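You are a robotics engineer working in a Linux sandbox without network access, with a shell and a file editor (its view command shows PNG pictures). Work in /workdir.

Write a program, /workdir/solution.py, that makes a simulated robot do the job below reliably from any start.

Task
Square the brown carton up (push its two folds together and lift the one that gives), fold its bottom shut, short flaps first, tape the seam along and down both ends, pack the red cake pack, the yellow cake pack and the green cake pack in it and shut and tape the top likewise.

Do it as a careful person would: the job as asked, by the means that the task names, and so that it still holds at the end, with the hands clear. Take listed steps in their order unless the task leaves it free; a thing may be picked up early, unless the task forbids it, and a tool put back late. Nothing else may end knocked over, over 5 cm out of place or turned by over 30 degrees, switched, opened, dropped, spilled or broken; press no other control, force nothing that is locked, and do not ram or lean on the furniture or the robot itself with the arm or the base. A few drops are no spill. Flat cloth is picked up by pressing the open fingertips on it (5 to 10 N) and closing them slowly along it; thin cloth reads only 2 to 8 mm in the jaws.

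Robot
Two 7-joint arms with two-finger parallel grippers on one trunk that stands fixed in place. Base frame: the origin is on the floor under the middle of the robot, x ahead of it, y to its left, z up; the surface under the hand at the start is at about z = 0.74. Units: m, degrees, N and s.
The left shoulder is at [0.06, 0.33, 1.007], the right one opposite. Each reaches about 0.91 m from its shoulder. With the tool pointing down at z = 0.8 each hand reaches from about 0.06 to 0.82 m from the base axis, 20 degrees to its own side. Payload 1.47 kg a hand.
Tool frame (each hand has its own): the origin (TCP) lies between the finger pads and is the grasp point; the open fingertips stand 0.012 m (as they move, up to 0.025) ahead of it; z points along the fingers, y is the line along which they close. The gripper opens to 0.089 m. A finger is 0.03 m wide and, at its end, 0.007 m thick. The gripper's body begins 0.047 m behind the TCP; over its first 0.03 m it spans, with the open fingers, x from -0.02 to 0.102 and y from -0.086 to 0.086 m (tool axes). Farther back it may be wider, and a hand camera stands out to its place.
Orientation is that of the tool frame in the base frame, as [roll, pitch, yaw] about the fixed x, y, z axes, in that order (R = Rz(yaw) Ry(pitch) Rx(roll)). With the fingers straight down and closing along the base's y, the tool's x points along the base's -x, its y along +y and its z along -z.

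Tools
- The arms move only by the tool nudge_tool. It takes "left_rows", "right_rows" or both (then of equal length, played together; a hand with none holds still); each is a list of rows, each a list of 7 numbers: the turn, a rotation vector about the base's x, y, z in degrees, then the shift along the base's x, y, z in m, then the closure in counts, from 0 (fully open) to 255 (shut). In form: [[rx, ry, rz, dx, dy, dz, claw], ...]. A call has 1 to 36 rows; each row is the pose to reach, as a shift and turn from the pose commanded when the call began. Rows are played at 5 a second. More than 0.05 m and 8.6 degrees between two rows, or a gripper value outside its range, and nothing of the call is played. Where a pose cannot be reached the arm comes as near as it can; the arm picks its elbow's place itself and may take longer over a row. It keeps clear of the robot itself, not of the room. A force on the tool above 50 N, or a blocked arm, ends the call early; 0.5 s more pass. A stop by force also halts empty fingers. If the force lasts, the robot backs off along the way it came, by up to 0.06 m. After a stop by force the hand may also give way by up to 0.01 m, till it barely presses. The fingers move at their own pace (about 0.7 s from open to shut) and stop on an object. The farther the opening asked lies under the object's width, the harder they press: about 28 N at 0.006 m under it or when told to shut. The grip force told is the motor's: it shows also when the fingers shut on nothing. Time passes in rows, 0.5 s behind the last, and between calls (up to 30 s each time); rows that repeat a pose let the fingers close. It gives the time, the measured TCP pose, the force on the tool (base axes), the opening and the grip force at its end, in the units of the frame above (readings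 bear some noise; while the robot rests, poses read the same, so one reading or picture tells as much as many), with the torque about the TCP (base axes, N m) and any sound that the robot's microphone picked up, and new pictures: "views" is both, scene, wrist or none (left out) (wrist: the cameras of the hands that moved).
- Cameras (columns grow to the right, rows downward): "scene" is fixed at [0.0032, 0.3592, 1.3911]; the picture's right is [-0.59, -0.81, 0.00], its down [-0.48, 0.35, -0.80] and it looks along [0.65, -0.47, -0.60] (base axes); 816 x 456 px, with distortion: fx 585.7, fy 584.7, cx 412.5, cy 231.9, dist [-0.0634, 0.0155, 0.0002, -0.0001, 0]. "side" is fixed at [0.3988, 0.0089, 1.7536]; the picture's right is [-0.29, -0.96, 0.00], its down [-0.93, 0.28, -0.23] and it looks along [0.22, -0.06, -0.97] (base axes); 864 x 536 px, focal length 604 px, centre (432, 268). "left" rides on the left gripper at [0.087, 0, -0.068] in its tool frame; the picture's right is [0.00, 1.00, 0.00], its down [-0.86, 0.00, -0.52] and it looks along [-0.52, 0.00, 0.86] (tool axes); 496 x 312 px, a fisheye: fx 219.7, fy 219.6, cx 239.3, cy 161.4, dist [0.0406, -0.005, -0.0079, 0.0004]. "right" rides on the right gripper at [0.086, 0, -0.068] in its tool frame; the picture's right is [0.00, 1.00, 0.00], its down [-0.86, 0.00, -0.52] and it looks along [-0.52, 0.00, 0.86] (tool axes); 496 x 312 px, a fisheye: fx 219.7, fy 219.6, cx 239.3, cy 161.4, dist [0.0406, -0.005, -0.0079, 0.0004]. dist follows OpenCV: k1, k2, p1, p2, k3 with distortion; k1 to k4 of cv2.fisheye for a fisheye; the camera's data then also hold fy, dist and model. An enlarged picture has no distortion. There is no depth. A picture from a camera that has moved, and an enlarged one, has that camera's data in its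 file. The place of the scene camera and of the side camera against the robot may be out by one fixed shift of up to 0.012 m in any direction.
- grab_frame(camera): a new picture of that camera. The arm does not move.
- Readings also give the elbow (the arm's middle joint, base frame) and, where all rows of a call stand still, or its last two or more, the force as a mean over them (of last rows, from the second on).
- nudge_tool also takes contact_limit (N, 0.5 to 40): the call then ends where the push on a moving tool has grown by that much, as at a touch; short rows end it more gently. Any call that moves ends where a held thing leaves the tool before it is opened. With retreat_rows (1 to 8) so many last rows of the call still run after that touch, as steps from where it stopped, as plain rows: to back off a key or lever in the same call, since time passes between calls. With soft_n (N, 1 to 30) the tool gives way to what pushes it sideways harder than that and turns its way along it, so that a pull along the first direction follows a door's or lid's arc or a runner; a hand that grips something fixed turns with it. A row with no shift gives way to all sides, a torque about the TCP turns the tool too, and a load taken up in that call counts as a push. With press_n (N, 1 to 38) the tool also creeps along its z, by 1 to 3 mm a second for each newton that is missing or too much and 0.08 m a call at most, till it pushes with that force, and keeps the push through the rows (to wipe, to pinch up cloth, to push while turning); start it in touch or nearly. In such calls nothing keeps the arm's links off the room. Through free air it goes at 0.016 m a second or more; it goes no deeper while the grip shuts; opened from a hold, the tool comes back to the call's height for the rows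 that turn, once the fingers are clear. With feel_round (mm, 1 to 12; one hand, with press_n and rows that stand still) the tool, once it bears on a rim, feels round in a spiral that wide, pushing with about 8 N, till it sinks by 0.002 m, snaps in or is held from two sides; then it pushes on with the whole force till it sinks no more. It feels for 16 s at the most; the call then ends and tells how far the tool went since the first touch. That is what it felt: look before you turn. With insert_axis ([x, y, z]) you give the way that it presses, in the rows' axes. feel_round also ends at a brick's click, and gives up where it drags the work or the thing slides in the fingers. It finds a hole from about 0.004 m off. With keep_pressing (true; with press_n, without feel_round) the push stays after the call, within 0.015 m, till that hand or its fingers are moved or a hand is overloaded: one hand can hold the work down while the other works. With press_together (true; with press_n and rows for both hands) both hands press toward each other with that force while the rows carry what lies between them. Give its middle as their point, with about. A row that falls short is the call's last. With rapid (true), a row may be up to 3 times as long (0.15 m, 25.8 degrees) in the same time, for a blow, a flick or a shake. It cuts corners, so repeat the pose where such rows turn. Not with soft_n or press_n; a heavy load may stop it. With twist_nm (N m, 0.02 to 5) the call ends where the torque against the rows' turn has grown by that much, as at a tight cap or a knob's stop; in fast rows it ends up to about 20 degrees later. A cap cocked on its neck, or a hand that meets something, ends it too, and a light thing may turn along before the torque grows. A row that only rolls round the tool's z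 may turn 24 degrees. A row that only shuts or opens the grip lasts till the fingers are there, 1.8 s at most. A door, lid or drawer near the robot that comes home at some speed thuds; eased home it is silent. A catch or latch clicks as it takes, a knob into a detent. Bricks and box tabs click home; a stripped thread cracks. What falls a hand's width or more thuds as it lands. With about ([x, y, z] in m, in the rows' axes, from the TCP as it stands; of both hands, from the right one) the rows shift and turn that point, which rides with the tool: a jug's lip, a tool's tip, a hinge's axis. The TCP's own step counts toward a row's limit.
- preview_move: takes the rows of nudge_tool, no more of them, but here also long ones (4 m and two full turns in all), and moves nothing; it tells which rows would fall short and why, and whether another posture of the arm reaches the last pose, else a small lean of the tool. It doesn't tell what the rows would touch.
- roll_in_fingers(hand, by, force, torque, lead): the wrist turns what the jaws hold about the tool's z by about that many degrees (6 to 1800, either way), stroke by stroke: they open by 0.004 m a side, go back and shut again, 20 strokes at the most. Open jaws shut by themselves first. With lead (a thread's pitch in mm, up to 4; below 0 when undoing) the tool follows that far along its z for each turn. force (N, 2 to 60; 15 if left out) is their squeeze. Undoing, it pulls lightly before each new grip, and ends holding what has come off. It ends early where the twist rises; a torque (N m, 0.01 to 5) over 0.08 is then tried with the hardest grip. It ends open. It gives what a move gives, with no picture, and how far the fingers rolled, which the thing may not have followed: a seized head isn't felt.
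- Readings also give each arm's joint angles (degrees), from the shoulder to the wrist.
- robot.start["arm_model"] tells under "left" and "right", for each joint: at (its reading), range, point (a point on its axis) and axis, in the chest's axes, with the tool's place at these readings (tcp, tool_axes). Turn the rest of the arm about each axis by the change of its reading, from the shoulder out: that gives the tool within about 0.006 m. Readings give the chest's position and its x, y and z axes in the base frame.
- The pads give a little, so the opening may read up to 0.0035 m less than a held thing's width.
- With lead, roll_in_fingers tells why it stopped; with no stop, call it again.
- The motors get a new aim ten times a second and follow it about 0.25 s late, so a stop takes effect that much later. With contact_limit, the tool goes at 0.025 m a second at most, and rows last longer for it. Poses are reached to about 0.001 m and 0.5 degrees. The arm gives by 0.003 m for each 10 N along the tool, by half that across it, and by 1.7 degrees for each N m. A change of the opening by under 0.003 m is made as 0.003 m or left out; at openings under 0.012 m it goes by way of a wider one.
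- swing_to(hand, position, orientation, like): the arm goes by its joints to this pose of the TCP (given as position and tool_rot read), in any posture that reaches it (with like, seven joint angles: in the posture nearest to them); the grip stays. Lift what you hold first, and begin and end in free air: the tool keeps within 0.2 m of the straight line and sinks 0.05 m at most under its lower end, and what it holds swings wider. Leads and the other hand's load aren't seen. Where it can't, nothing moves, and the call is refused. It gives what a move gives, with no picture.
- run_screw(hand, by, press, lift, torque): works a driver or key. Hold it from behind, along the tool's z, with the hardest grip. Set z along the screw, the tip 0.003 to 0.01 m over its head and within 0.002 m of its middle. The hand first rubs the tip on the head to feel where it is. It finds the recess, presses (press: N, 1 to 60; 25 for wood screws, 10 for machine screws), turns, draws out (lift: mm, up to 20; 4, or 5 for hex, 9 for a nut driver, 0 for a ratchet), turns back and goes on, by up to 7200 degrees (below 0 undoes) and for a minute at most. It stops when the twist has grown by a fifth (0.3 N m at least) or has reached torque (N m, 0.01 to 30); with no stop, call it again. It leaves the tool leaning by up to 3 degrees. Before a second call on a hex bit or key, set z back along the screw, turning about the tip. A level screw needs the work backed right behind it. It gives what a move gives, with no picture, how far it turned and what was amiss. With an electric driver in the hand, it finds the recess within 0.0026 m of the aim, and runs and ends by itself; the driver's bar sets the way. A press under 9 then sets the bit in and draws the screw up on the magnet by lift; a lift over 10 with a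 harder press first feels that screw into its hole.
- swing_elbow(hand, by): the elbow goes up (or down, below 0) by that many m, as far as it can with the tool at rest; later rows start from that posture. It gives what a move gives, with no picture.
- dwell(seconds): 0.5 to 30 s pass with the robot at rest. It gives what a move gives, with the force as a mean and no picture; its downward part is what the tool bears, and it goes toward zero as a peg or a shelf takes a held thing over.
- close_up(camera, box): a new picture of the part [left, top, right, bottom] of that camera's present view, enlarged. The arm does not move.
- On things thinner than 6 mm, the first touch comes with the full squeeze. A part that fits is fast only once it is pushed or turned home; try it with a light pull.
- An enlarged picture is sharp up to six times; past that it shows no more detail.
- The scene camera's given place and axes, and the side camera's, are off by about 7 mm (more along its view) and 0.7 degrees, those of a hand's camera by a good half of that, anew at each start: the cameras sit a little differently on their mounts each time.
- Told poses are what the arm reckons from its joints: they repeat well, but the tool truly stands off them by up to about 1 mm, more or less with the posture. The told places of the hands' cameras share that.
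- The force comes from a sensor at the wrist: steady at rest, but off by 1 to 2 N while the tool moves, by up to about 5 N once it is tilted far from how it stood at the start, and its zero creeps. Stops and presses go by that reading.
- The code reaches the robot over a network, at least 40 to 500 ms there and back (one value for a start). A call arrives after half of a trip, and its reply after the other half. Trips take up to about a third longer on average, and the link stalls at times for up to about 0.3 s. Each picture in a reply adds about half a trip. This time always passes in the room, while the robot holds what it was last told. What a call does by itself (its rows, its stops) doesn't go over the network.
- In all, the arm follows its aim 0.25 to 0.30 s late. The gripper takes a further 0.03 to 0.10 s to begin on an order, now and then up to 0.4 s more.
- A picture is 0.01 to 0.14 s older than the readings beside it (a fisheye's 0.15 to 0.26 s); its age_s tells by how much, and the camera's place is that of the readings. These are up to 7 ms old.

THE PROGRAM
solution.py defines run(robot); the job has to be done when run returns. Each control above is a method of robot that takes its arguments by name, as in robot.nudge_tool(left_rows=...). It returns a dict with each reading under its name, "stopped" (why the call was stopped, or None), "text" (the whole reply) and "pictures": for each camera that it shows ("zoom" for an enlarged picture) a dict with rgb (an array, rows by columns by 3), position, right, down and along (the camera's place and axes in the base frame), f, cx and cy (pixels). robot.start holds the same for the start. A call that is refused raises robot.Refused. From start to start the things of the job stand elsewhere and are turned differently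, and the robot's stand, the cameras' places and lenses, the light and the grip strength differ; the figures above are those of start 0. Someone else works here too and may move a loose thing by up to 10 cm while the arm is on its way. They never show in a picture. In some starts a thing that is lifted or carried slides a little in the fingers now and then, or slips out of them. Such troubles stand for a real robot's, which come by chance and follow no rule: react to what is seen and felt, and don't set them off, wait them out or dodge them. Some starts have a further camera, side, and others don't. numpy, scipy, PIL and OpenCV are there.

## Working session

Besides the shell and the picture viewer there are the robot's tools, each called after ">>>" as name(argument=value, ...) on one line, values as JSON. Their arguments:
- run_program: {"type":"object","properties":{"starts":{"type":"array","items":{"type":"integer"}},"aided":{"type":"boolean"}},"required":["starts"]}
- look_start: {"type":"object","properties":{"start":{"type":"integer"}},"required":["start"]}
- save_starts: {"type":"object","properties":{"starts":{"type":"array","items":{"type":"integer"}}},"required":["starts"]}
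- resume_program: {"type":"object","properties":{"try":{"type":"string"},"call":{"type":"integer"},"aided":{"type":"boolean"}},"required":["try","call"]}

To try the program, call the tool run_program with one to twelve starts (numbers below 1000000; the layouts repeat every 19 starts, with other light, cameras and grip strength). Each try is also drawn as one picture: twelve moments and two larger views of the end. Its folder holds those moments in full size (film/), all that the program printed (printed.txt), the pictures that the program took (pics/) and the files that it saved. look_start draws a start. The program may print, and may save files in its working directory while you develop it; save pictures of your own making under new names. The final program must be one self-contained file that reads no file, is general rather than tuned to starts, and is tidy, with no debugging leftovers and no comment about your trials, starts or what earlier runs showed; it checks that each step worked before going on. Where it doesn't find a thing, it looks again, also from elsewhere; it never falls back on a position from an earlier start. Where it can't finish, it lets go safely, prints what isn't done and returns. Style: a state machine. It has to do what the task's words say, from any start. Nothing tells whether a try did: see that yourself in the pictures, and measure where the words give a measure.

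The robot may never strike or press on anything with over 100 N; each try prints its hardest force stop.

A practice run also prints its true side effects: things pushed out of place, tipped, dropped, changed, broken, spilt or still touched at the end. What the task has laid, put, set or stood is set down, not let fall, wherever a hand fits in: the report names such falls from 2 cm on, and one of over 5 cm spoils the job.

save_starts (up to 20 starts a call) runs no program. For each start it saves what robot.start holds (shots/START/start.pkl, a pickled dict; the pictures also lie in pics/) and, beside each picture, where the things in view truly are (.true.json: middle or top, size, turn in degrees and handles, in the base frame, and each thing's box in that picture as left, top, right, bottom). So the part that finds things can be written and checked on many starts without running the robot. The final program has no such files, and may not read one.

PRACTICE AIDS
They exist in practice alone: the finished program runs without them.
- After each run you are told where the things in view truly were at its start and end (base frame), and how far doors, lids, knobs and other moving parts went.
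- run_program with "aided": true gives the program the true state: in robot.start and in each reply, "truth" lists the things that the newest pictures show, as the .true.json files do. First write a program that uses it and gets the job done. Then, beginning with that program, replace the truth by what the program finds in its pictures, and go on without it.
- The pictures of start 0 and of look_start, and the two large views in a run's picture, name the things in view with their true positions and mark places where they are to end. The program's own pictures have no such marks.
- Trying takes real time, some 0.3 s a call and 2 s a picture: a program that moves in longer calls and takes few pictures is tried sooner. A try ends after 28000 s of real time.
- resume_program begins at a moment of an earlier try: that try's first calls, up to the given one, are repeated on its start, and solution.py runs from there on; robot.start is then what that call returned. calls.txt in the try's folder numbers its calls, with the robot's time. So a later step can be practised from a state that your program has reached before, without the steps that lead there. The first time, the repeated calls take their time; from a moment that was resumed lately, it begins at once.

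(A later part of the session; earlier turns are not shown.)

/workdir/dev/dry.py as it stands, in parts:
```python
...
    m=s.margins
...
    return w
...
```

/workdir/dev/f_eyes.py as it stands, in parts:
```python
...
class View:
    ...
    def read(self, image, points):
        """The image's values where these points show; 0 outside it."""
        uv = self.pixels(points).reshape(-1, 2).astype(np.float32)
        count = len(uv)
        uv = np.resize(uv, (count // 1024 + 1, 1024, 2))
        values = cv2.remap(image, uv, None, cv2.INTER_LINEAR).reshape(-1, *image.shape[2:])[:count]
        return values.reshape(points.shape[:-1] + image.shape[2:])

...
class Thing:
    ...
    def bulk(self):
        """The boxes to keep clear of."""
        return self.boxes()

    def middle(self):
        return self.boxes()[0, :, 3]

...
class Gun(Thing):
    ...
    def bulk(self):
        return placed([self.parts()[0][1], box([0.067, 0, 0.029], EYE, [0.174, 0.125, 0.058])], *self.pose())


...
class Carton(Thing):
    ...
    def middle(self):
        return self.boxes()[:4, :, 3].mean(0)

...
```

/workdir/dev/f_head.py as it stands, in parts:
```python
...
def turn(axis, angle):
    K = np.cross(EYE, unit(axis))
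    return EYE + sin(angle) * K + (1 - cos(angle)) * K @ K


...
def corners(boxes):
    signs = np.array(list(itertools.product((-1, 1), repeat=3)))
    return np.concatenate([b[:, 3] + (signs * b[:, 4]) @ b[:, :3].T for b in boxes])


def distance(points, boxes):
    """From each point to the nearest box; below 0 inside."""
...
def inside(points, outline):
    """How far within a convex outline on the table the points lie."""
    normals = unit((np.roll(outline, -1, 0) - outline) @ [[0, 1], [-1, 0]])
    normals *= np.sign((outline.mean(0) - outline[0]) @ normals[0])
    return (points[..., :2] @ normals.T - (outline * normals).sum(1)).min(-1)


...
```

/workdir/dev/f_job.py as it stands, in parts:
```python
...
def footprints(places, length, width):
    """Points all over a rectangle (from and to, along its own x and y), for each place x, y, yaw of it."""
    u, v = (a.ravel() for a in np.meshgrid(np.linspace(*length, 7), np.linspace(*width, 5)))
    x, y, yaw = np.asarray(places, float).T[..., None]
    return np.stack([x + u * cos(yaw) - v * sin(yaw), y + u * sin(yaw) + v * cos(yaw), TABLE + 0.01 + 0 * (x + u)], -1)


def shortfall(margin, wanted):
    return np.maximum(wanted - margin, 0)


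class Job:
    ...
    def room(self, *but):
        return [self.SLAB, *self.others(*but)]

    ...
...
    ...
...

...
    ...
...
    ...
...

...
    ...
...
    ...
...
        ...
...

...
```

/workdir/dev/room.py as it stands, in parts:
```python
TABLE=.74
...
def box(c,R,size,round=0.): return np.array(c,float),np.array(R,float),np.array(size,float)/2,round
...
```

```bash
        """Fit these things anew; one that isn't found keeps its place."""
        for thing in things:
            was = thing.numbers
            locate(thing, views, self.others(thing), self.table, reach)
            if not thing.found():
                thing.numbers = was

    def look(self, thing, hands=HANDS, bearings=(90, 120, 150)):
        """Find where a thing is now, if need be from other sides, and note where the other things in view are."""
        for round_by, away, reach in ((bearings, 0.38, 0.15), ((40, 60, 175), 0.44, 9.0), ((100, 135), 0.52, 9.0)):
            for hand in hands:
                self.watch(hand, thing.middle(), round_by, away)
            views = self.views(*hands)
            self.update(views, [t for t in self.loose() if t is not thing])
            self.update(views, [thing], reach)
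            if thing.found():
                return views
        raise Trouble(f'the {type(thing).__name__.lower()} is not to be seen')

    def confirm(self, thing, *hands):
        """Make sure that a thing is still where it was when the hands set out."""
        was = thing.numbers
        self.update(self.views(*hands), [thing])
        moved = np.hypot(*(thing.numbers - was)[:2]) > 0.012 or abs(thing.numbers[2] - was[2]) > 6
        require(not moved and (thing.seen < 25 or thing.quality > 0.35), f'the {type(thing).__name__.lower()} has moved')
        thing.numbers = was

    def survey(self):
        """Look over the table from all sides, find the things, and learn how the cameras sit on the hands."""
        views, further = self.views(*HANDS), 0.08 * self.count['survey']
        self.count['survey'] += 1
        for bearings, left, right in (((80, 100), 0.12, -0.3), ((10, 30), 0.05, -0.35), ((-80, -100), 0.2, -0.5)):
            for hand, y in zip(HANDS, (left, right)):
                self.watch(hand, np.array([0.55 + further * (bearings[0] != 10), y, TABLE]), bearings, 0.45, (0, 8))
            views += self.views(*HANDS)
        self.table = Plan(views).table()
        for thing in (*self.loose(), self.leaflet):
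            locate(thing, views, self.others(thing), self.table)
        adjust(self.loose(), views, self.leaflet.bulk(), (8, 5, 3, 3), list(self.cameras.values()))
        adjust([self.leaflet], views, self.others(self.leaflet))
        require(all(thing.found() for thing in self.loose()), 'not all things are found')
        return 'make_room'

    # ------------------------------------------------------------------------------------------ making room

    def reach(self, hand, points):
        return np.linalg.norm((points - self.hands.arms[hand].shoulder)[..., :2], axis=-1)

    def work_spot(self, pack_weight=10):
        """Where the carton is to stand: near to both shoulders, turned so that the gun can run along its seam."""
        places = np.array(list(itertools.product(np.arange(0.4, 0.72, 0.01), np.arange(-0.32, 0, 0.01), (-60, -70))))
        base, around = (footprints(places, length, width) for length, width in (((-0.11, 0.11), (-0.085, 0.085)),
                                                                               ((-0.15, 0.15), (-0.13, 0.13))))
        cost = (np.hypot(places[:, 0] - 0.46, 0.7 * (places[:, 1] + 0.14)) + 0.001 * np.abs(places[:, 2] + 60)
                + 20 * shortfall(inside(base, self.table).min(1), 0.012)
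                + 5 * shortfall(distance(around, self.others(self.carton, *self.packs)).min(1), 0.05)
                + pack_weight * shortfall(distance(around, [p.bulk()[0] for p in self.packs]).min(1), 0.015))
        return places[cost.argmin()]

    def drag(self, hand, thing, point, goal, force, claw):
        """Set the fingertips on a point of a thing and slide it to a new x, y and yaw."""
        hands, origin = self.hands, thing.pose()[1] * [1, 1, 0]

        def make(facing, tilt):
            R, poses = frame(lean(heading(facing), tilt), heading(facing)), []
            for f, z in ((0, 0.07), (0, 0.006), (0.33, 0), (0.67, 0), (1, 0), (1, 0.07)):
                spin = turn(Z, f * (goal[2] - thing.numbers[2]))
                at = origin + f * ([*goal[:2], 0] - origin) + spin @ (point - origin)
                poses.append(tips_on(at + z * Z, Z, spin @ R, claw))
            return poses

        way = hands.plan(hand, itertools.product(range(0, 360, 30), (0, -15, 15, -30, 30, -45, 45)), make, self.room(thing),
                         beside=[hands.balls(HANDS[hand == 'left'])] * 6)
        hands.travel(hand, way, self.room())
        self.confirm(thing, hand)
        hands.move(0.08, **{hand: way.poses[1:2]})
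        down = (hands.press(hand, -Z, force, hands.force(hand)) - 0.006) * -Z
        hands.move(0.07, **{hand: [shifted(pose, down) for pose in way.poses[2:5]]})
        hands.move(0.1, **{hand: way.poses[5:]})
        thing.numbers = np.array([*goal, *thing.numbers[3:]])

    def pack_cost(self, pack, places, spot):
        """How much is amiss with a pack lying at these places: in the carton's way, or out of the left hand's reach."""
        zone = placed([box([0, 0, 0], EYE, [0.30, 0.26, 0.1])], turn(Z, spot[2]), np.array([*spot[:2], TABLE]))
        body = footprints(places, pack.size[0] * np.array([-0.5, 0.5]), pack.size[1] * np.array([-0.5, 0.5]))
        return shortfall(distance(body, zone).min(1), 0.012) + shortfall(0.66 - self.reach('left', body.mean(1)), 0)

    def slide_pack(self, pack, spot):
        """Slide a pack to the nearest place that is out of the carton's way and in reach."""
        shifts = np.array(list(itertools.product(np.arange(-0.26, 0.2, 0.01), np.arange(-0.15, 0.26, 0.01), [0])))
        half, others = pack.size[:2] / 2, self.others(pack)
        bodies = [footprints(pack.numbers + f * shifts, (-half[0], half[0]), (-half[1], half[1])) for f in (0.2, 0.4, 0.6, 0.8, 1)]
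        gaps = np.array([distance(body, others).min(1) for body in bodies])
        grown = [self.pack_cost(pack, pack.numbers + shifts + [dx, -0.015, 0], spot) for dx in (-0.015, 0.015)]
        cost = (np.linalg.norm(shifts, axis=1) + 4 * sum(grown) + 5 * shortfall(gaps.min(0), 0.008) + 3 * shortfall(gaps[-1], 0.03)
                + 20 * shortfall(inside(bodies[-1], self.table).min(1), 0.02))
        top = pack.middle() + Z * pack.size[2] / 2
        hand = 'left' if self.reach('left', top) < self.reach('right', top) + 0.12 else 'right'
        self.drag(hand, pack, top, pack.numbers + shifts[cost.argmin()], 3.5, 200)
        self.look(pack, [hand])

    def make_room(self):
        """Clear the packs off the spot where the carton is to stand, and bring far ones within reach."""
        spot = self.work_spot(pack_weight=1)
        amiss = [p for p in self.packs if self.pack_cost(p, [p.numbers], spot)[0] > 0.003]
        if not amiss or self.count['slides'] >= 5:
            return 'bring_carton'
        self.count['slides'] += 1
        self.slide_pack(min(amiss, key=lambda p: self.reach('left', p.middle())), spot)
        return 'make_room'

    def bring_carton(self):
        """Slide the flat carton to where both hands can get at its folds."""
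        carton, spot = self.carton, self.work_spot()
        now = carton.numbers[:3]
        places = np.array([now, *itertools.product(np.arange(0.38, 0.68, 0.015), np.arange(-0.26, 0.05, 0.015), range(-110, -64, 5))])
        sheet, folds = footprints(places, (-0.105, 0.265), (-0.127, 0.127)), footprints(places, (-0.15, 0.32), (-0.04, 0.04))
        halfway = footprints((places + now) / 2, (-0.105, 0.265), (-0.127, 0.127))
        others = self.others(carton)
        cost = (0.3 * np.linalg.norm(places[:, :2] - spot[:2], axis=1) + 0.001 * np.abs(places[:, 2] + 85)
                + 5 * shortfall(inside(folds, self.table).min(1), 0.01) + 3 * shortfall(inside(sheet, self.table).min(1), -0.03)
                + 3 * shortfall(0.58 - self.reach('left', folds[:, 14]), 0) + 3 * shortfall(0.58 - self.reach('right', folds[:, 20]), 0)
                + 3 * shortfall(distance(sheet, others).min(1), 0.015) + 3 * shortfall(distance(folds, others).min(1), 0.015)
                + 2 * shortfall(distance(halfway, others).min(1), 0.004))
        if cost[0] < cost.min() + 0.04 or self.count['drags'] >= 3:
            return 'square'
        self.count['drags'] += 1
        self.watch('left', np.array([0.5, 0.2, TABLE]))
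        self.drag('right', carton, carton.middle() * [1, 1, 0] + (TABLE + 0.012) * Z, places[cost.argmin()], 6, 0)
        self.look(carton)
        return 'bring_carton'

    # ------------------------------------------------------------------------------------------ squaring up

    def lying_point(self, x, z):
        """A point over the middle line of the lying carton's lower wall."""
        return np.array([*self.carton.numbers[:2], TABLE + z]) + x * self.carton.level_axes()[0]

    def sheared(self, angle):
        return Carton(False, False, *self.carton.numbers[:3], angle).boxes()

    def top_wall_pose(self, R, angle, height, x=-0.03):
        """The pose with the fingertips this high over the upper wall, when the side walls stand at that angle."""
        return tips_on(self.lying_point(x + WIDTH * cos(angle), 2 * BOARD + WIDTH * sin(angle) + height), Z, R, 140)

    def shear(self, R, begin, end, seconds, x=-0.03):
        """With the left fingertips on the upper wall, draw it over till the side walls stand at an angle, and back."""
        hands = self.hands
        depth = hands.aim['left'].p[2] - self.top_wall_pose(R, begin, 0).p[2]

        def arc(first, last):
            return [shifted(self.top_wall_pose(R, a, 0, x), depth * np.array([cos(a), cos(a), sin(a)]) * (self.carton.level_axes()[0] + Z))
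                    for a in np.linspace(first, last, 10)]

        hands.move(0.08, left=arc(begin, end))
        hands.wait(seconds)
        hands.move(0.08, left=arc(end, 95 if end > 90 else 85))
        hands.shift('left', 0.05 * Z, 0.05)

    def square(self):
        """Push the two folds together and lift the one that gives, then draw the walls over so that they stay up."""
        hands, (along, _) = self.hands, self.carton.level_axes()
        angles = range(15, 91, 5)

        def at_fold(hand, angle, inward=None, height=0.0):
            inward = np.interp(angle, [10, 20, 30, 45, 60], [1, 0.8, 0.55, 0.25, 0.15]) if inward is None else inward
            if hand == 'left':
                R = frame(lean(-along, np.interp(angle, [55, 90], [7, 22])), -along)
                return edge_at(self.lying_point(-LENGTH / 2 + 0.013 * inward, np.interp(angle, [55, 90], [0.002, 0.0105]) + height), R, -1, 140)
            R = frame(lean(along, np.interp(angle, [10, 45, 90], [12, 20, 25])), -along)
            return edge_at(self.lying_point(LENGTH / 2 + WIDTH * cos(angle) - 0.01 * inward, 0.002 + WIDTH * sin(angle) + height), R, 1, 140)

        on_top = frame(lean(-along, 33), -along)
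        over = [shifted(at_fold('left', 90), -0.03 * along + 0.02 * Z), shifted(self.top_wall_pose(on_top, 93, 0.03), -0.13 * along),
                self.top_wall_pose(on_top, 93, 0.03), self.top_wall_pose(on_top, 93, 0.005)]
        ways = {}
        for hand, then in (('left', over + [self.top_wall_pose(on_top, 135, 0)]), ('right', [])):
            poses = [at_fold(hand, 0, -0.7, 0.09), at_fold(hand, 0, -0.7, 0.01), *(at_fold(hand, a) for a in angles[::5]), *then]
            ways[hand] = hands.plan(hand, [()], lambda: poses, self.room(self.carton), seeds=80)
        for hand in HANDS:
            hands.travel(hand, ways[hand], self.room())
        self.confirm(self.carton, *HANDS)
        hands.move(0.1, **{h: ways[h].poses[1:2] for h in HANDS})
        for hand in HANDS:
            require(hands.shift(hand, -0.02 * Z, 0.01, touch=3), 'the table is not felt beside the fold')
        left, right = (shifted(hands.aim[h], z * Z) for h, z in zip(HANDS, (0.0003, 0.003)))
        zero = hands.force('right')
        hands.move(0.02, left=[shifted(left, s * along) for s in (0, 0.009, 0.015, 0.024)],
                   right=[shifted(right, z * Z - s * along) for s, z in ((0, 0), (0.007, 0), (0.011, 0), (0.018, 0.02))])
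        require(hands.push('right', -along, zero) > 2, 'the folds are not felt between the hands')
        hands.move(0.08, **{h: [at_fold(h, a) for a in angles] for h in HANDS})
        hands.move(0.12, left=over[:1])
        zero = hands.force('left')
        hands.move(0.12, left=over[1:])
        hands.press('left', -Z, 4, hands.force('left'))
        hands.move(0.1, right=[shifted(hands.aim['right'], s * along + z * Z) for s, z in ((0.005, 0.005), (0.01, 0.01), (0.11, 0.09))])
        self.shear(on_top, 93, 133, 4)
        self.carton = Carton(False, False, *self.carton.numbers[:3], 82, give=(20, 2))
        return 'true_up'

    def true_up(self):
        """Draw the walls over, one way or the other, till they rest at right angles."""
        hands, carton = self.hands, self.carton
        self.look(carton)
        angle, (along, _) = carton.numbers[3], carton.level_axes()
        if abs(angle - 90) < 2.5 + 0.7 * self.count['shears']:
            return 'turn_over'
        self.count['shears'] += 1
        end, x = (135, -0.03) if angle < 90 else (62, 0.03)

        def make(facing, tilt):
            out = turn(Z, facing) @ -along
            R = frame(lean(out, tilt), out)
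            return [self.top_wall_pose(R, a, z, x) for a, z in ((angle, 0.05), (angle, 0.005), (90, 0), (end, 0))]

        way = hands.plan('left', itertools.product((0, -25, 25, 50), (20, 33, 45)), make, self.room(carton),
                         [self.sheared(a) for a in (angle, angle, 90, end)], [hands.balls('right')] * 4)
        hands.travel('left', way, self.room())
        self.confirm(carton, 'left')
        hands.move(0.08, left=way.poses[1:2])
        hands.press('left', -Z, 4, hands.force('left'))
        self.shear(way.poses[0].R, angle, end, min(3 * self.count['shears'] ** 2, 30) if end > 90 else 1, x)
        carton.numbers[3] = 90
        return 'true_up'

    # ------------------------------------------------------------------------------------------ turning over

    def roll(self, after):
        """Take the carton between both hands by its end walls, tip its top away by a quarter turn, and set it down."""
        hands, carton = self.hands, self.carton
        along, boxes, begin, end = carton.level_axes()[0], carton.boxes(), carton.middle(), after.middle()

        def stage(f, z):
            return np.array([*(begin + f * (end - begin))[:2], z]), turn(Z, f * (after.numbers[2] - carton.numbers[2])) @ turn(along, -90 * f)

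        high = TABLE + 0.175
        stages = [(stage(0, begin[2]), gap) for gap in (0.045, 0.012, -0.005)] + [(stage(0, begin[2] + 0.02), -0.005)]
        stages += [(stage(f, np.interp(f, [0, 0.3, 0.7, 1], [begin[2] + 0.02, high, high, end[2] + 0.025])), -0.005)
                   for f in (0.1, 0.2, 0.3, 0.5, 0.7, 0.8, 0.9, 1)]
        stages += [(stage(1, end[2] + z), gap) for z, gap in ((0.008, -0.005), (-0.001, -0.005), (-0.001, 0.012), (0.01, 0.045))]
        near = [placed(boxes, spin, at - spin @ begin) for (at, spin), _ in stages]
        ways = {}
        for hand, out in zip(HANDS, (-along, along)):
            def make(raised, begun, side):
                up = turn(along, begun) @ Z
                R = frame(-out * cos(raised) - up * sin(raised), side * up)
                grip = edge_at(out * (LENGTH / 2 + BOARD) + 0.008 * up, R, side, 85)
                return [Pose(at + spin @ (grip.p + gap * out), spin @ R, 85) for (at, spin), gap in stages]

            ways[hand] = hands.plan(hand, itertools.product((25, 35, 45, 55), (15, 30, 45, 60, 75), (-1, 1)), make, self.room(carton), near)
        for hand in HANDS:
            hands.travel(hand, ways[hand], self.room())
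        self.confirm(carton, *HANDS)

        def both(speed, part):
            hands.move(speed, **{h: ways[h].poses[part] for h in HANDS})

        both(0.1, slice(1, 2))
        zeros = {h: hands.force(h) for h in HANDS}
        both(0.03, slice(2, 3))
        require(hands.push('left', along, zeros['left']) + hands.push('right', -along, zeros['right']) > 5, 'the carton is not felt between the hands')
        both(0.09, slice(3, -3))
        both(0.02, slice(-3, -2))
        both(0.03, slice(-2, -1))
        self.carton = after
        both(0.1, slice(-1, None))

    def turn_over(self):
        """A quarter turn: first to stand bottom up, then to lie on its side again, and at last to stand upright."""
        carton, (x, y, yaw) = self.carton, self.work_spot()
        if carton.standing:
            self.roll(Carton(False, False, x, y, yaw - 15, carton.numbers[3], (90,) * 4, give=(2, 2)))
            self.look(self.carton)
            return 'turn_over'
        taped = carton.numbers[4] > 45
        self.roll(Carton(True, taped, x, y, yaw, 180 - carton.numbers[3]))
        return 'spread_flaps' if taped else 'fold_short'

    # ------------------------------------------------------------------------------------------ flaps

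    def expect(self, flaps, give):
        """Note the angles at which the flaps should be now, and by how much they may be off."""
        self.carton = Carton(True, self.carton.other_end_shut, *self.carton.numbers[:4], flaps, (2, give))

    def fold_short(self):
        """Push both short flaps in at once, well past level, so that they stay low."""
        hands, carton = self.hands, self.carton
        self.look(carton)
        along, across = carton.level_axes()
        first, deepest = min(carton.numbers[4:6].min(), 0) - 18, 117 if carton.other_end_shut else 124
        divide = box(carton.middle(), turn(Z, carton.numbers[2]), [0.002, 0.6, 1.2])
        ways, paths = {}, {}
        for hand, flap, out in zip(HANDS, (LEFT, RIGHT), (-along, along)):
            def path(angles, early, late, nearer, facing):
                return [flap_pose(carton, flap, a, frame(lean(out, np.interp(a, [60, 130], [early, late]), -across, nearer),
                                                         turn(Z, facing) @ out), 225) for a in angles]

            angles = (first, 0, 30, 60, 90, deepest)
            ways[hand] = hands.plan(hand, itertools.product((20, 35), (10, 20, 30), (0, 15, 30), (0, -40, 40, -80, 80)),
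                                    lambda *option: path(angles, *option), self.room(carton),
                                    [[*carton.folded(a + 8), divide] for a in angles])
            paths[hand] = path(np.linspace(first, deepest, 15), *ways[hand].option)
        for hand in HANDS:
            hands.travel(hand, ways[hand], self.room())
        self.confirm(carton, *HANDS)
        zeros = {h: hands.force(h) for h in HANDS}
        hands.move(0.08, **paths)
        hands.wait(6)
        felt = [np.linalg.norm(hands.force(h) - zeros[h]) for h in HANDS]
        hands.move(0.1, **{h: [*paths[h][-2:5:-1], shifted(paths[h][6], 0.07 * Z)] for h in HANDS})
        self.expect((65, 65, *carton.numbers[6:]), (8, 8, 4, 4))
        require(min(felt) > 1.2, 'a short flap was not felt')
        return 'fold_long'

    def fold_long(self):
        """The right hand holds the short flaps down while the left folds the near flap; then it folds the far one."""
        hands, carton = self.hands, self.carton
        self.look(carton)
        (along, across), room = carton.level_axes(), self.room(carton)
        hinges = (carton.hinge(LEFT)[0] + carton.hinge(RIGHT)[0]) / 2

        def crosswise(z, toward):
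            return frame(z, np.cross(along, z) * np.sign(np.cross(along, z) @ toward))

        def hold(right, far, side, offset):
            R = crosswise(lean(along, right, across, far), side * across)
            p = hinges + offset * across + Z * (0.004 - 0.05 * sin(right)) - R[:, 2] * fingertip(0)
            return [Pose(p - back * R[:, 2], R, 0) for back in (0.11, 0.05, -0.008)]

        swung = [carton.folded(115, a)[8 + NEAR] for a in (30, 60, 90)]
        holder = hands.plan('right', itertools.product((0, 8), (-8, 0, 8, 16), (-1, 1), (0.025, 0.035, 0.045)), hold, room,
                            [carton.folded(115)] * 2 + [[*carton.folded(115), *swung]])
        begin = carton.numbers[4 + NEAR]
        by_edge = not carton.other_end_shut
        angles = np.linspace(begin if by_edge else begin - 15, 90, 11)

        def fold_near(nearer, left, aside):
            R, (hinge, inward) = crosswise(lean(-across, nearer, -along, left), -across), carton.hinge(NEAR)
            poses = [flap_pose(carton, NEAR, a, R, 255, aside=aside) for a in angles]
            if by_edge:
                for k, a in enumerate(angles):
                    edge = hinge + aside * along + (Z * cos(a) + inward * sin(a)) * (FLAP - np.interp(a, [25, 45], [0.004, 0.002]))
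                    poses[k] = shifted(poses[k], np.interp(a, [40, 65], [1, 0]) * (edge - R[:, 2] * fingertip(255) - poses[k].p))
            return [shifted(poses[0], 0.03 * Z), *poses]

        folder = hands.plan('left', itertools.product((30, 40), (0, 10, 20, 30), (0, -0.02)), fold_near, room,
                            [carton.folded(100, max(a, begin) + 3) for a in (begin, *angles)], hands.swept('right', holder)[-1:] * 12)
        far_angles = np.linspace(carton.numbers[4 + FAR] - 15, 90, 9)

        def fold_far(farther, right, facing):
            R = frame(lean(across, farther, along, right), turn(Z, facing) @ across)
            return [flap_pose(carton, FAR, a, R, 225, aside=folder.option[2]) for a in far_angles]

        closer = hands.plan('right', itertools.product((0, 10, 20), (0, 15, 30), (0, -45, -90, -135, 45)), fold_far, room,
                            [carton.folded(90, 90, max(a, far_angles[0] + 15) + 5) for a in far_angles], hands.swept('left', folder)[-1:] * 9)
        hands.travel('left', folder, self.room())
        hands.travel('right', holder, self.room())
        self.confirm(carton, *HANDS)
        zeros = {h: hands.force(h) for h in HANDS}
        hands.move(0.08, right=holder.poses[1:])
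        require(hands.push('right', -Z, zeros['right']) > 1.2, 'the short flaps are not felt under the right hand')
        hands.move(0.05, left=folder.poses[1:])
        hands.move(0.1, right=holder.poses[1::-1])
        hands.press('left', -Z, 9, zeros['left'])
        hands.travel('right', closer, [*room, *carton.folded(90, 90)])
        zeros['right'] = hands.force('right')
        hands.move(0.06, right=closer.poses[1:])
        hands.press('right', -Z, 7, zeros['right'])
        hands.wait(10)
        hands.move(0.1, **{h: [shifted(hands.aim[h], z * Z + c * s * across) for z, c in ((0.04, 0.015), (0.08, 0.05), (0.12, 0.06))]
                           for h, s in zip(HANDS, (-1, 1))})
        self.expect((87, 87, 50, 50), (2, 2, 15, 15))
        return 'take_gun'

    # ------------------------------------------------------------------------------------------ taping

    def take_gun(self):
        """Take the gun by its handle, with the palm behind it."""
        hands, gun, held = self.hands, self.gun, HeldGun()
        self.look(self.carton)
        require(self.carton.numbers[6:].min() > 25, 'a long flap stands up again')
        self.look(gun, ['right'], (60, 90, 120, 150))
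        way = hands.plan('right', [()], lambda: [shifted(held.hand_for(*gun.pose(), 60), z * Z) for z in (0.1, 0.04, 0)],
                         self.room(gun), seeds=80)
        hands.travel('right', way, self.room())
        self.confirm(gun, 'right')
        hands.move(0.08, right=way.poses[1:])
        hands.grip('right', 255)
        require(0.017 < hands.width('right') < 0.027, 'the handle is not between the jaws')
        self.held, hands.load['right'] = held, held.balls()
        hands.move(0.06, right=[shifted(hands.aim['right'], z * Z) for z in (0.02, 0.1)])
        return 'tape'

    def feel_gun(self):
        """See how the gun sits in the jaws."""
        hands, held = self.hands, self.held
        require(0.017 < hands.width('right') < 0.027, 'the gun has left the jaws')
        load, hands.load['right'] = hands.load['right'], ()
        views = self.views('right')
        held.hand, was = hands.pose('right'), held.numbers
        adjust([held], views, [], (16, 10, 5, 3, 3))
        if not held.found():
            held.numbers = was
        hands.load['right'] = held.balls()

    def tape(self):
        """One strip: up the right wall, along the seam and down the left wall, while the left hand holds the flaps."""
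        hands, carton, held = self.hands, self.carton, self.held
        (along, across), room = carton.level_axes(), self.room(carton)
        ahead, shut = -along, carton.folded(90, 90, 90)
        top = carton.middle() + (LONG_HINGE + BOARD / 2) * Z
        radius = Gun.ROLLER_RADIUS
        wall = LENGTH / 2 + BOARD + radius

        def roller(s, z, rake):
            axes = np.column_stack([-ahead * cos(rake) - Z * sin(rake), -ahead * sin(rake) + Z * cos(rake), np.cross(Z, ahead)])
            return held.hand_for(axes, top + s * ahead + z * Z - axes @ Gun.ROLLER)

        def rake_at(s):
            return np.interp(s, [-0.108, 0.095], [84, 46])

        low = -0.042
        route = [(-wall - 0.045, 0.03, 86), (-wall - 0.02, low, 86), (-wall, low, 86), (-wall, 0, 86),
                 *((s, radius, rake_at(s)) for s in (-0.108, -0.04, 0.03, 0.108)),
                 (wall, 0, 46), (wall, low, 46), (wall + 0.03, -0.01, 50), (wall + 0.05, 0.05, 58)]
        self.feel_gun()
        way = hands.plan('right', [()], lambda: [roller(*at) for at in route], room, seeds=120)
        gun_balls = hands.swept('right', way)

        def straddle(s, tilt, side):
            R = frame(lean(ahead, tilt), side * ahead)
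            return [tips_on(top + s * ahead + z * Z, Z, R, claw) for z, claw in ((0.1, 0), (0.05, 20), (0.02, 95), (0, 95))]

        first = hands.plan('left', itertools.product((0.06, 0.075), (25, 35, 45), (-1, 1)), straddle, room,
                           [carton.folded(90, a, a) for a in (50, 50, 75, 90)], [np.vstack(gun_balls[:6])] * 4)

        def pin(s, toward, tilt, facing):
            out = turn(Z, toward) @ ahead
            R = frame(lean(out, tilt), turn(Z, facing) @ out)
            return [tips_on(top + s * ahead + (0.058 + z / 3) * across + z * Z, Z, R, 225) for z in (0.04, 0.004, 0)]

        second = hands.plan('left', itertools.product((-0.03, 0, 0.03, 0.06), (-40, -55, -70, -90), (25, 38, 50), (0, 90, 180, 270)),
                            pin, room, [shut] * 3, [np.vstack(gun_balls[5:])] * 3)
        hands.travel('right', way, self.room())
        hands.travel('left', first, self.room())
        self.confirm(carton, 'left')
        self.feel_gun()
        zero = hands.force('left')
        hands.move(0.06, left=first.poses[1:])
        hands.press('left', -Z, 10, zero)

        def run(speed, *stations):
            hands.move(speed, right=[roller(*at) for at in stations])

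        run(0.08, route[0], route[1], (-wall - 0.005, low, 86))
        zero = hands.force('right')
        begin = -wall - 0.005 + hands.press('right', ahead, 4, zero)
        run(0.03, (begin, -0.002, 86), (begin + 0.001, 0.005, 86), (begin + 0.005, radius - 0.002, 85), (-0.108, radius - 0.001, 84),
            (-0.095, radius - 0.002, rake_at(-0.095)))
        height = radius - 0.002 - hands.press('right', -Z, 6, zero)
        run(0.035, (-0.04, height, rake_at(-0.04)))
        hands.shift('left', 0.05 * Z + 0.02 * ahead, 0.06)
        hands.travel('left', second, [*room, *shut])
        hands.move(0.06, left=second.poses[1:2])
        hands.press('left', -Z, 10, hands.force('left'))
        for s in (0.03, 0.095):
            run(0.035, (s, height, rake_at(s)))
            height -= hands.press('right', -Z, 6, zero)
        run(0.03, (0.106, height + 0.001, 46), (0.114, height, 46), (wall - 0.001, 0.004, 46), (wall, -0.008, 46))
        end = wall - hands.press('right', -ahead, 4, zero)
        run(0.03, (end, low, 46))
        hands.heard = ''
        run(0.05, (end + 0.005, low, 46), route[-2], route[-1])
        for extra in (0.03, 0.06):
            if 'snap' not in hands.heard:
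                run(0.05, (wall + 0.05, 0.05 + extra, 58))
        hands.move(0.08, left=second.poses[:1])
        self.expect((90,) * 4, (1, 1, 8, 8))
        return 'return_gun'

    def return_gun(self):
        """Lay the gun down where it was."""
        hands, held = self.hands, self.held
        self.watch('left', self.carton.middle())
        way = hands.plan('right', [()], lambda: [shifted(held.hand_for(*self.gun.pose()), z * Z) for z in (0.08, 0.012)],
                         self.room(), seeds=80)
        hands.travel('right', way, self.room())
        self.feel_gun()
        hands.move(0.06, right=[shifted(held.hand_for(*self.gun.pose()), 0.01 * Z)])
        require(hands.shift('right', -0.018 * Z, 0.02, touch=3), 'the table is not felt under the gun')
        self.held, hands.load['right'] = None, ()
        hands.grip('right', 60)
        hands.shift('right', 0.1 * Z)
        return 'check_tape'

    def check_tape(self):
        """The flaps have to lie flat, with tape all along the seam and down both end walls."""
        carton = self.carton
        along = carton.level_axes()[0]
        self.watch('left', carton.middle(), [bearing(-along) + d for d in (-15, 0, 15)], tilts=(20, 30))
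        self.watch('right', carton.middle(), [-bearing(along) + d for d in (0, 20, 40)], tilts=(20, 30))
        views = self.views(*HANDS)
        self.update(views, self.loose())
        require(carton.found(), 'the carton is not seen shut')
        top, along = carton.middle() + (LONG_HINGE + BOARD / 2) * Z, carton.level_axes()[0]
        shares = []
        for view, out in zip(views, (-along, along)):
            for points in (top + np.linspace(0, 0.1, 12)[:, None] * out, top + (LENGTH / 2 + BOARD) * out - np.linspace(0.004, 0.028, 8)[:, None] * Z):
                sides = points[:, None] + np.array([-0.011, 0.011])[:, None] * np.cross(Z, out)
                shares.append((view.read(view.kinds['tape'], sides) > 0.3).mean())
        self.shares = shares
        if carton.other_end_shut:
            return 'done'
        return 'turn_over'

    # ------------------------------------------------------------------------------------------ packing

    def spread_flaps(self):
        """Bend both long flaps outward, so that the hand and its camera fit in between them."""
        hands, carton = self.hands, self.carton
        self.look(carton)
        if carton.numbers[6:].max() < -15 or self.count['spreads'] >= 3:
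            return 'pack'
        self.count['spreads'] += 1
        along, across = carton.level_axes()
        divide = box(carton.middle(), turn(Z, carton.numbers[2]), [0.6, 0.002, 1.2])
        ways = {}
        for hand, flap, out, side in zip(HANDS, (NEAR, FAR), (-across, across), (-along, along)):
            begin = carton.numbers[4 + flap]
            angles = np.linspace(begin + 12, -45 - 8 * self.count['spreads'], 7)

            def make(early, late, sideways, facing):
                poses = [flap_pose(carton, flap, a, frame(lean(out, np.interp(a, [-55, 10], [late, early]), side, sideways),
                                                          turn(Z, facing) @ out), 255, face=-1) for a in angles]
                return [shifted(poses[0], 0.06 * Z), *poses, shifted(poses[-1], 0.07 * Z)]

            ways[hand] = hands.plan(hand, itertools.product((0, 8), (0, 15), (0, 15, 30), (0, -45, 45, -90, 90)), make, self.room(carton),
                                    [[*carton.folded(0, min(a, begin), min(a, begin)), divide] for a in (begin, *angles, -30)])
        for hand in HANDS:
            hands.travel(hand, ways[hand], self.room())
        self.confirm(carton, *HANDS)
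        hands.move(0.06, **{h: ways[h].poses[1:-1] for h in HANDS})
        hands.wait(2)
        hands.move(0.08, **{h: ways[h].poses[-1:] for h in HANDS})
        self.expect((*carton.numbers[4:6], -24, -24), (4, 4, 12, 12))
        return 'spread_flaps'

    def pack(self):
        """Put the next pack into the carton, crosswise. The first two are then pushed to its ends."""
        hands, carton, pack = self.hands, self.carton, self.packs[0]
        self.look(carton)
        self.look(pack, ['left'], (60, 90, 120, 150))
        (along, across), room = carton.level_axes(), self.room(carton, pack)
        floor = carton.middle() - (SHORT_HINGE - BOARD / 2) * Z
        toward = (1, -1, 0)[len(PACKS) - len(self.packs)]
        hinges = floor + 0.018 * toward * along
        opened, closed = (int((opening(0) - pack.size[1] - gap) / 0.000346) for gap in (0.014, -0.004))

        def holding(base, lengthwise, pitch, offset, heights, claw):
            R = frame(lean(-lengthwise, pitch), lengthwise)
            return [Pose(base + offset * lengthwise + (pack.size[2] - 0.003 + z) * Z, R, claw) for z in heights]

        place = hands.plan('left', itertools.product((-1, 1), (12, 18, 24), (0, -0.012, 0.012)),
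                           lambda side, pitch, offset: holding(hinges, side * across, pitch, offset, (0.2, 0.13, 0.07, 0.012, 0), opened),
                           room, [carton.boxes()] * 5, [hands.balls('right')] * 5)
        base, lengthwise = pack.pose()[1], pack.pose()[0][:, 0]
        pick = hands.plan('left', [(-1,), (1,)], lambda side: holding(base, side * lengthwise, *place.option[1:], (0.09, 0.04, 0), 0),
                          self.room(pack), seeds=60)
        hands.travel('left', pick, self.room())
        self.confirm(pack, 'left')
        hands.move(0.08, left=[pose._replace(claw=opened - 25) for pose in pick.poses[1:]])
        hands.grip('left', closed)
        require(abs(hands.width('left') - pack.size[1]) < 0.005, f'the {pack.colour} pack is not between the jaws')
        grip = pick.poses[-1]
        hands.load['left'] = [(*grip.R.T @ (pack.middle() + s * lengthwise - grip.p), 0.034) for s in (-0.042, 0, 0.042)]
        self.packs.remove(pack)
        hands.shift('left', 0.09 * Z)
        carrying = place._replace(poses=[pose._replace(claw=closed) for pose in place.poses])
        hands.travel('left', carrying, self.room())
        hands.move(0.08, left=carrying.poses[1:4])
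        require(hands.shift('left', -0.022 * Z, 0.02, touch=2.5), 'the floor of the carton is not felt')
        hands.load['left'] = ()
        hands.grip('left', opened)
        above = shifted(place.poses[-1], 0.04 * Z)
        hands.move(0.06, left=[above])
        if toward:
            behind = shifted(above, -toward * (pack.size[1] / 2 + 0.018) * along)._replace(claw=255)
            hands.move(0.08, left=[shifted(above, -0.018 * toward * along)._replace(claw=255)] * 3 + [behind, shifted(behind, -0.036 * Z)])
            hands.shift('left', toward * (LENGTH / 2 - pack.size[1] / 2 - 0.018 + 0.011 - 0.002) * along, 0.04)
            hands.move(0.08, left=[shifted(hands.aim['left'], -0.012 * toward * along), above._replace(claw=255)])
        hands.move(0.1, left=[pose._replace(claw=hands.aim['left'].claw) for pose in place.poses[2::-1]])
        return 'pack' if self.packs else 'fold_short'


def run(robot):
    Job(robot).run()
E
cat > dev/dry.py <<'E'
import pickle,sys,time,traceback
for f in ('f_head','f_eyes','f_arm','f_hands','f_job'): exec(compile(open(f'/workdir/dev/{f}.py').read(),f,'exec'))
np.set_printoptions(precision=2,suppress=True,linewidth=170)
V='-v' in sys.argv;UNTIL=([a[2:] for a in sys.argv if a.startswith('-u')]+['done'])[0]
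class Fake:
    class Refused(Exception): pass
    def __init__(s,i):
        s.start=pickle.load(open(f'/workdir/shots/{i}/start.pkl','rb'));s.arms={h:Arm(s.start,h) for h in HANDS}
        s.q={h:np.array(s.start[h+'_joint angles']) for h in HANDS};s.t=0;s.err=0
    def reply(s):
        r={'stopped':None}
        for h in HANDS:
            (p,),(R,),_,_=s.arms[h].forward(s.q[h])
            r.update({h+'_position':p,h+'_tool_rot':Rotation.from_matrix(R).as_euler('xyz',degrees=True),h+'_joint angles':s.q[h],h+'_force':[0,0,0],h+'_width':.05})
        return r
    def dwell(s,seconds): s.t+=seconds;return s.reply()
    def swing_to(s,hand,position,like,orientation): s.t+=1.5+np.abs(s.q[hand]-like).max()/90;s.q[hand]=np.array(like);return s.reply()
    def nudge_tool(s,contact_limit=None,**k):
        for n,rows in k.items():
            h=n[:-5];(p,),(R,),_,_=s.arms[h].forward(s.q[h])
            if contact_limit: rows=rows[:max(1,len(rows)*11//20)]
            for r in rows[2::3]+rows[-1:]:
                (s.q[h],),(e,)=s.arms[h].solve(p+r[3:6],Rotation.from_rotvec(r[:3],degrees=True).as_matrix()@R,s.q[h],10);s.err=max(s.err,e)
        s.t+=len(rows)/5+.6;r=s.reply()
        if contact_limit: r['stopped']='row %d force as was asked'%len(rows)
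        return r
def require(c,m): pass
Hands.press=lambda s,h,d,f,z,most=0:0.004
Job.views=lambda s,*h:[]
def update(s,views,things,reach=0):
    for t in things: t.quality,t.seen=1,99
Job.update=update;Job.feel_gun=lambda s:None
_plan=Hands.plan;notes=[]
def plan(s,hand,options,make,*a,**k):
    tag=f'{hand[0]}:{make.__qualname__.replace("Job.","").replace(".<locals>","")}'
    try: w=_plan(s,hand,options,make,*a,**k)
    except Trouble: notes.append(tag+' NONE');raise
    m=s.margins
    if V and 'watch' not in tag: print('    ',tag,w.option,m,w.postures[0].round(0))
    if m.min()<.25: notes.append('%s %s%.1f'%(tag,'cjre'[m.argmin()],m.min()))
    return w
Hands.plan=plan
_swing=Hands.swing
L=pickle.load(open('/workdir/v/layouts.pkl','rb'))
for i in [int(a) for a in sys.argv[1:] if a[0]!='-'] or range(19):
    t0=time.time();r=Fake(i);j=Job(r);W,table=L[i];j.table=table.reshape(-1,2).astype(float);notes.clear()
    for t,v in zip([j.carton,*j.packs,j.gun,j.leaflet],W.values()): t.numbers=v.copy()
    state='make_room';spot=None
    try:
        while state not in (UNTIL,'done'):
            if V: print('  ',state,'t=%.0f'%r.t,j.carton.numbers[:4])
            if state=='square': flat=j.carton.numbers[:3].copy()
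            if state=='fold_short': spot=j.carton.numbers[:3].copy()
            was=state;state=getattr(j,state)()
            if r.err>.002: notes.append(f'{was} err{r.err:.3f}')
            r.err=0
    except Trouble as e: notes.append(f'STOP in {state}')
    print(i,'slides',j.count['slides'],'drags',j.count['drags'],'flat',flat,'spot',spot,'t=%.0f cpu=%.0f'%(r.t,time.time()-t0),'; '.join(notes),flush=True)
E
python3 dev/dry.py 0 -v
```

```text
dev/f_arm.py
dev/f_eyes.py
dev/f_hands.py
dev/f_head.py
   make_room t=0 [   0.58   -0.17 -117.31    2.  ]
     l:drag.make (210, 15) [1.5 1.5 1.5 1.5] [  37.   45.  -25.   75.    7.   54. -134.]
   make_room t=11 [   0.58   -0.17 -117.31    2.  ]
     l:drag.make (0, -30) [1.5 1.5 1.5 1.5] [-24.  37.  49. 104. -67.  35.  64.]
   make_room t=22 [   0.58   -0.17 -117.31    2.  ]
     l:drag.make (90, 15) [1.5 1.5 1.5 1.5] [-18.  50.  46.  75. -22.  63. 114.]
   make_room t=32 [   0.58   -0.17 -117.31    2.  ]
     l:drag.make (90, 15) [1.5 1.5 1.5 1.5] [-18.  51.  47.  75. -22.  63. 114.]
   make_room t=42 [   0.58   -0.17 -117.31    2.  ]
     l:drag.make (90, 15) [1.5 1.5 1.5 1.5] [-19.  51.  47.  75. -23.  63. 115.]
   make_room t=51 [   0.58   -0.17 -117.31    2.  ]
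   bring_carton t=51 [   0.58   -0.17 -117.31    2.  ]
     r:drag.make (90, 0) [1.07 1.5  1.5  1.5 ] [ 57.  22. -49. 121.  23.  46. -97.]
   bring_carton t=65 [  0.5   -0.14 -85.     2.  ]
   square t=65 [  0.5   -0.14 -85.     2.  ]
     l:square.<lambda> () [0.64 1.   1.5  1.5 ] [ -5.  26.  45. 113. -18.  45. 144.]
     r:square.<lambda> () [0.91 1.5  1.5  1.5 ] [-77.  28.  65. 120. -17.  53. -98.]
   true_up t=101 [  0.5   -0.14 -85.    82.  ]
     l:true_up.make (-25, 20) [1.5 1.5 1.5 1.5] [ -2.  40.  60.  82. -18.  65. 124.]
   true_up t=123 [  0.5   -0.14 -85.    90.  ]
   turn_over t=127 [  0.5   -0.14 -85.    90.  ]
     l:roll.make (55, 15, -1) [1.21 1.5  1.5  1.5 ] [-84. -22. 115. 135.  95.  36.  45.]
     r:roll.make (35, 60, -1) [1.06 1.19 1.15 1.41] [-95.  60.  69. 139.  37.  31. -17.]
   fold_short t=150 [  0.5   -0.14 -70.    90.  ]
     l:fold_short.<lambda> (20, 20, 0, 0) [1.1 1.5 1.5 1.5] [-41. -15.  73. 123.  35.  50. 123.]
     r:fold_short.<lambda> (35, 30, 0, 0) [1.1 1.5 1.5 1.5] [-27.  17.  21.  98.  25.  84.  57.]
   fold_long t=182 [  0.5   -0.14 -70.    90.  ]
     r:fold_long.hold (0, -8, 1, 0.045) [0.91 1.5  1.5  1.5 ] [-65.  16.  97. 108. -19.  66.  17.]
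     l:fold_long.fold_near (40, 30, -0.02) [0.41 1.5  1.5  1.5 ] [-15.  12.  83. 115. -66.  51. -64.]
     r:fold_long.fold_far (0, 0, 0) [0.57 1.5  1.5  1.5 ] [-19.  40.  65.  79. -36.  83.  25.]
   take_gun t=227 [  0.5   -0.14 -70.    90.  ]
     r:take_gun.<lambda> () [1.   1.5  1.5  1.46] [-28.  24.  -7. 128. -64. -31.  37.]
   tape t=244 [  0.5   -0.14 -70.    90.  ]
     r:tape.<lambda> () [1.5  0.88 1.5  1.47] [  94.  -71.  -51.  120.  -74.   75. -154.]
     l:tape.straddle (0.075, 45, 1) [1.5  1.5  1.5  1.49] [  50.   17.  -28.   96. -123.  -47.  -77.]
     l:tape.pin (0.06, -55, 50, 270) [1.03 1.5  1.5  1.48] [-17.  55.  64.  74.   2.  75.  -2.]
   return_gun t=294 [  0.5   -0.14 -70.    90.  ]
0 slides 5 drags 1 flat [  0.5   -0.14 -85.  ] spot [  0.5   -0.14 -70.  ] t=304 cpu=15 r:return_gun.<lambda> NONE; STOP in return_gun
```

```bash
cd /workdir && python3 - <<'E'
s=open('dev/f_job.py').read()
s=s.replace("for z in (0.08, 0.012)],\n                         self.room(), seeds=80)","for z in (0.1, 0.06)],\n                         self.room(), seeds=80)")
a=s.index("    def pack_cost(");b=s.index("    def bring_carton(")
s=s[:a]+'''    def slide_pack(self, pack, amiss):
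        """Slide a pack to the nearest free place at which nothing is amiss with the points of its footprint."""
        shifts = np.array(list(itertools.product(np.arange(-0.26, 0.2, 0.01), np.arange(-0.15, 0.26, 0.01), [0])))
        half, others = pack.size[:2] / 2, self.others(pack)
        bodies = [footprints(pack.numbers + f * shifts, (-half[0], half[0]), (-half[1], half[1])) for f in (0.2, 0.4, 0.6, 0.8, 1)]
        gaps = np.array([distance(body, others).min(1) for body in bodies])
        cost = (np.linalg.norm(shifts, axis=1) + 6 * amiss(bodies[-1]) + 5 * shortfall(gaps.min(0), 0.008)
                + 3 * shortfall(gaps[-1], 0.03) + 20 * shortfall(inside(bodies[-1], self.table).min(1), 0.02))
        top = pack.middle() + Z * pack.size[2] / 2
        hand = 'left' if self.reach('left', top) < self.reach('right', top) + 0.12 else 'right'
        self.count['slides'] += 1
        self.drag(hand, pack, top, pack.numbers + shifts[cost.argmin()], 3.5, 200)
        self.look(pack, [hand])

    def make_room(self):
        """Clear the packs off the spot where the carton is to stand."""
        x, y, yaw = self.work_spot(pack_weight=1)
        zone = [box([x, y, TABLE], turn(Z, yaw), [0.30, 0.26, 0.1])]
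        in_way = [pack for pack in self.packs if distance(corners(pack.bulk()), zone).min() < 0.005]
        if not in_way or self.count['slides'] >= 3:
            return 'bring_carton'
        self.slide_pack(in_way[0], lambda body: shortfall(distance(body, zone).min(1), 0.03))
        return 'make_room'

'''+s[b:]
s=s.replace('''        pick = hands.plan('left', [(-1,), (1,)], lambda side: holding(base, side * lengthwise, *place.option[1:], (0.09, 0.04, 0), 0),
                          self.room(pack), seeds=60)
''','''        try:
            pick = hands.plan('left', [(-1,), (1,)], lambda side: holding(base, side * lengthwise, *place.option[1:], (0.09, 0.04, 0), 0),
                              self.room(pack), seeds=60)
        except Trouble:
            require(self.count['slides'] < 9, f'the {pack.colour} pack cannot be reached')
            self.slide_pack(pack, lambda body: shortfall(0.58 - self.reach('left', body.mean(1)), 0)
                            + shortfall(distance(body, self.others(pack)).min(1), 0.06))
            return 'pack'
''')
open('dev/f_job.py','w').write(s)
E
(python3 dev/dry.py 0 1 2 3 4 5 6 7 8 9 > v/d1.txt 2>&1 &  python3 dev/dry.py 10 11 12 13 14 15 16 17 18 > v/d2.txt 2>&1; wait); cat v/d1.txt v/d2.txt | cut -c1-330
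```

```text
0 slides 0 drags 1 flat [  0.5   -0.14 -85.  ] spot [  0.5   -0.14 -70.  ] t=336 cpu=15 r:spread_flaps.make NONE; STOP in spread_flaps
1 slides 0 drags 0 flat [   0.53   -0.09 -103.54] spot [  0.5   -0.14 -70.  ] t=123 cpu=4 l:fold_long.fold_near NONE; STOP in fold_long
2 slides 0 drags 1 flat [  0.46  -0.14 -95.  ] spot [  0.46  -0.14 -70.  ] t=365 cpu=19 r:square.<lambda> c0.2; l:fold_long.fold_near c0.1; r:spread_flaps.make NONE; STOP in spread_flaps
3 slides 0 drags 0 flat [   0.48   -0.18 -103.55] spot [  0.47  -0.14 -60.  ] t=125 cpu=4 l:fold_long.fold_near NONE; STOP in fold_long
4 slides 0 drags 1 flat [  0.55  -0.14 -85.  ] spot [  0.55  -0.14 -70.  ] t=142 cpu=6 l:square.<lambda> c0.1; l:fold_long.fold_near NONE; STOP in fold_long
5 slides 0 drags 1 flat [  0.46  -0.09 -85.  ] spot [  0.46  -0.14 -60.  ] t=146 cpu=5 l:square.<lambda> c-0.0; l:fold_long.fold_near NONE; STOP in fold_long
6 slides 0 drags 1 flat [  0.56  -0.09 -90.  ] spot [  0.56  -0.14 -70.  ] t=146 cpu=6 l:square.<lambda> c-0.0; r:square.<lambda> c0.2; l:fold_long.fold_near NONE; STOP in fold_long
7 slides 0 drags 1 flat [  0.53  -0.12 -90.  ] spot [  0.54  -0.14 -70.  ] t=328 cpu=15 l:watch.make j0.2; r:spread_flaps.make NONE; STOP in spread_flaps
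8 slides 1 drags 1 flat [  0.5  -0.2 -85. ] spot [  0.51  -0.19 -70.  ] t=147 cpu=7 l:square.<lambda> c-0.0; l:fold_long.fold_near NONE; STOP in fold_long
9 slides 0 drags 1 flat [  0.5   -0.14 -85.  ] spot [  0.5   -0.14 -70.  ] t=139 cpu=6 l:fold_long.fold_near NONE; STOP in fold_long
10 slides 1 drags 1 flat [  0.47  -0.14 -85.  ] spot [  0.47  -0.14 -60.  ] t=150 cpu=7 l:fold_long.fold_near NONE; STOP in fold_long
11 slides 1 drags 1 flat [  0.46  -0.14 -85.  ] spot [  0.46  -0.14 -60.  ] t=156 cpu=7 l:square.<lambda> c-0.1; l:fold_long.fold_near NONE; STOP in fold_long
12 slides 1 drags 0 flat [  0.52  -0.17 -90.22] spot [  0.47  -0.14 -60.  ] t=128 cpu=5 l:fold_long.fold_near NONE; STOP in fold_long
13 slides 1 drags 1 flat [  0.55  -0.15 -85.  ] spot None t=94 cpu=4 l:square.<lambda> c-0.1; r:roll.make NONE; STOP in turn_over
14 slides 0 drags 1 flat [  0.59  -0.06 -85.  ] spot [  0.6   -0.14 -70.  ] t=141 cpu=6 r:roll.make r0.0; l:fold_long.fold_near NONE; STOP in fold_long
15 slides 1 drags 1 flat [  0.49  -0.17 -85.  ] spot [  0.5   -0.17 -70.  ] t=148 cpu=7 l:fold_long.fold_near NONE; STOP in fold_long
16 slides 0 drags 1 flat [  0.49  -0.12 -85.  ] spot [  0.5   -0.14 -70.  ] t=141 cpu=6 l:square.<lambda> c-0.1; l:fold_long.fold_near NONE; STOP in fold_long
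17 slides 0 drags 1 flat [  0.4   -0.09 -85.  ] spot [  0.46  -0.14 -60.  ] t=146 cpu=6 l:square.<lambda> c-0.1; l:fold_long.fold_near NONE; STOP in fold_long
18 slides 0 drags 1 flat [  0.58  -0.17 -85.  ] spot None t=84 cpu=3 l:square.<lambda> c-0.1; r:roll.make NONE; STOP in turn_over
```

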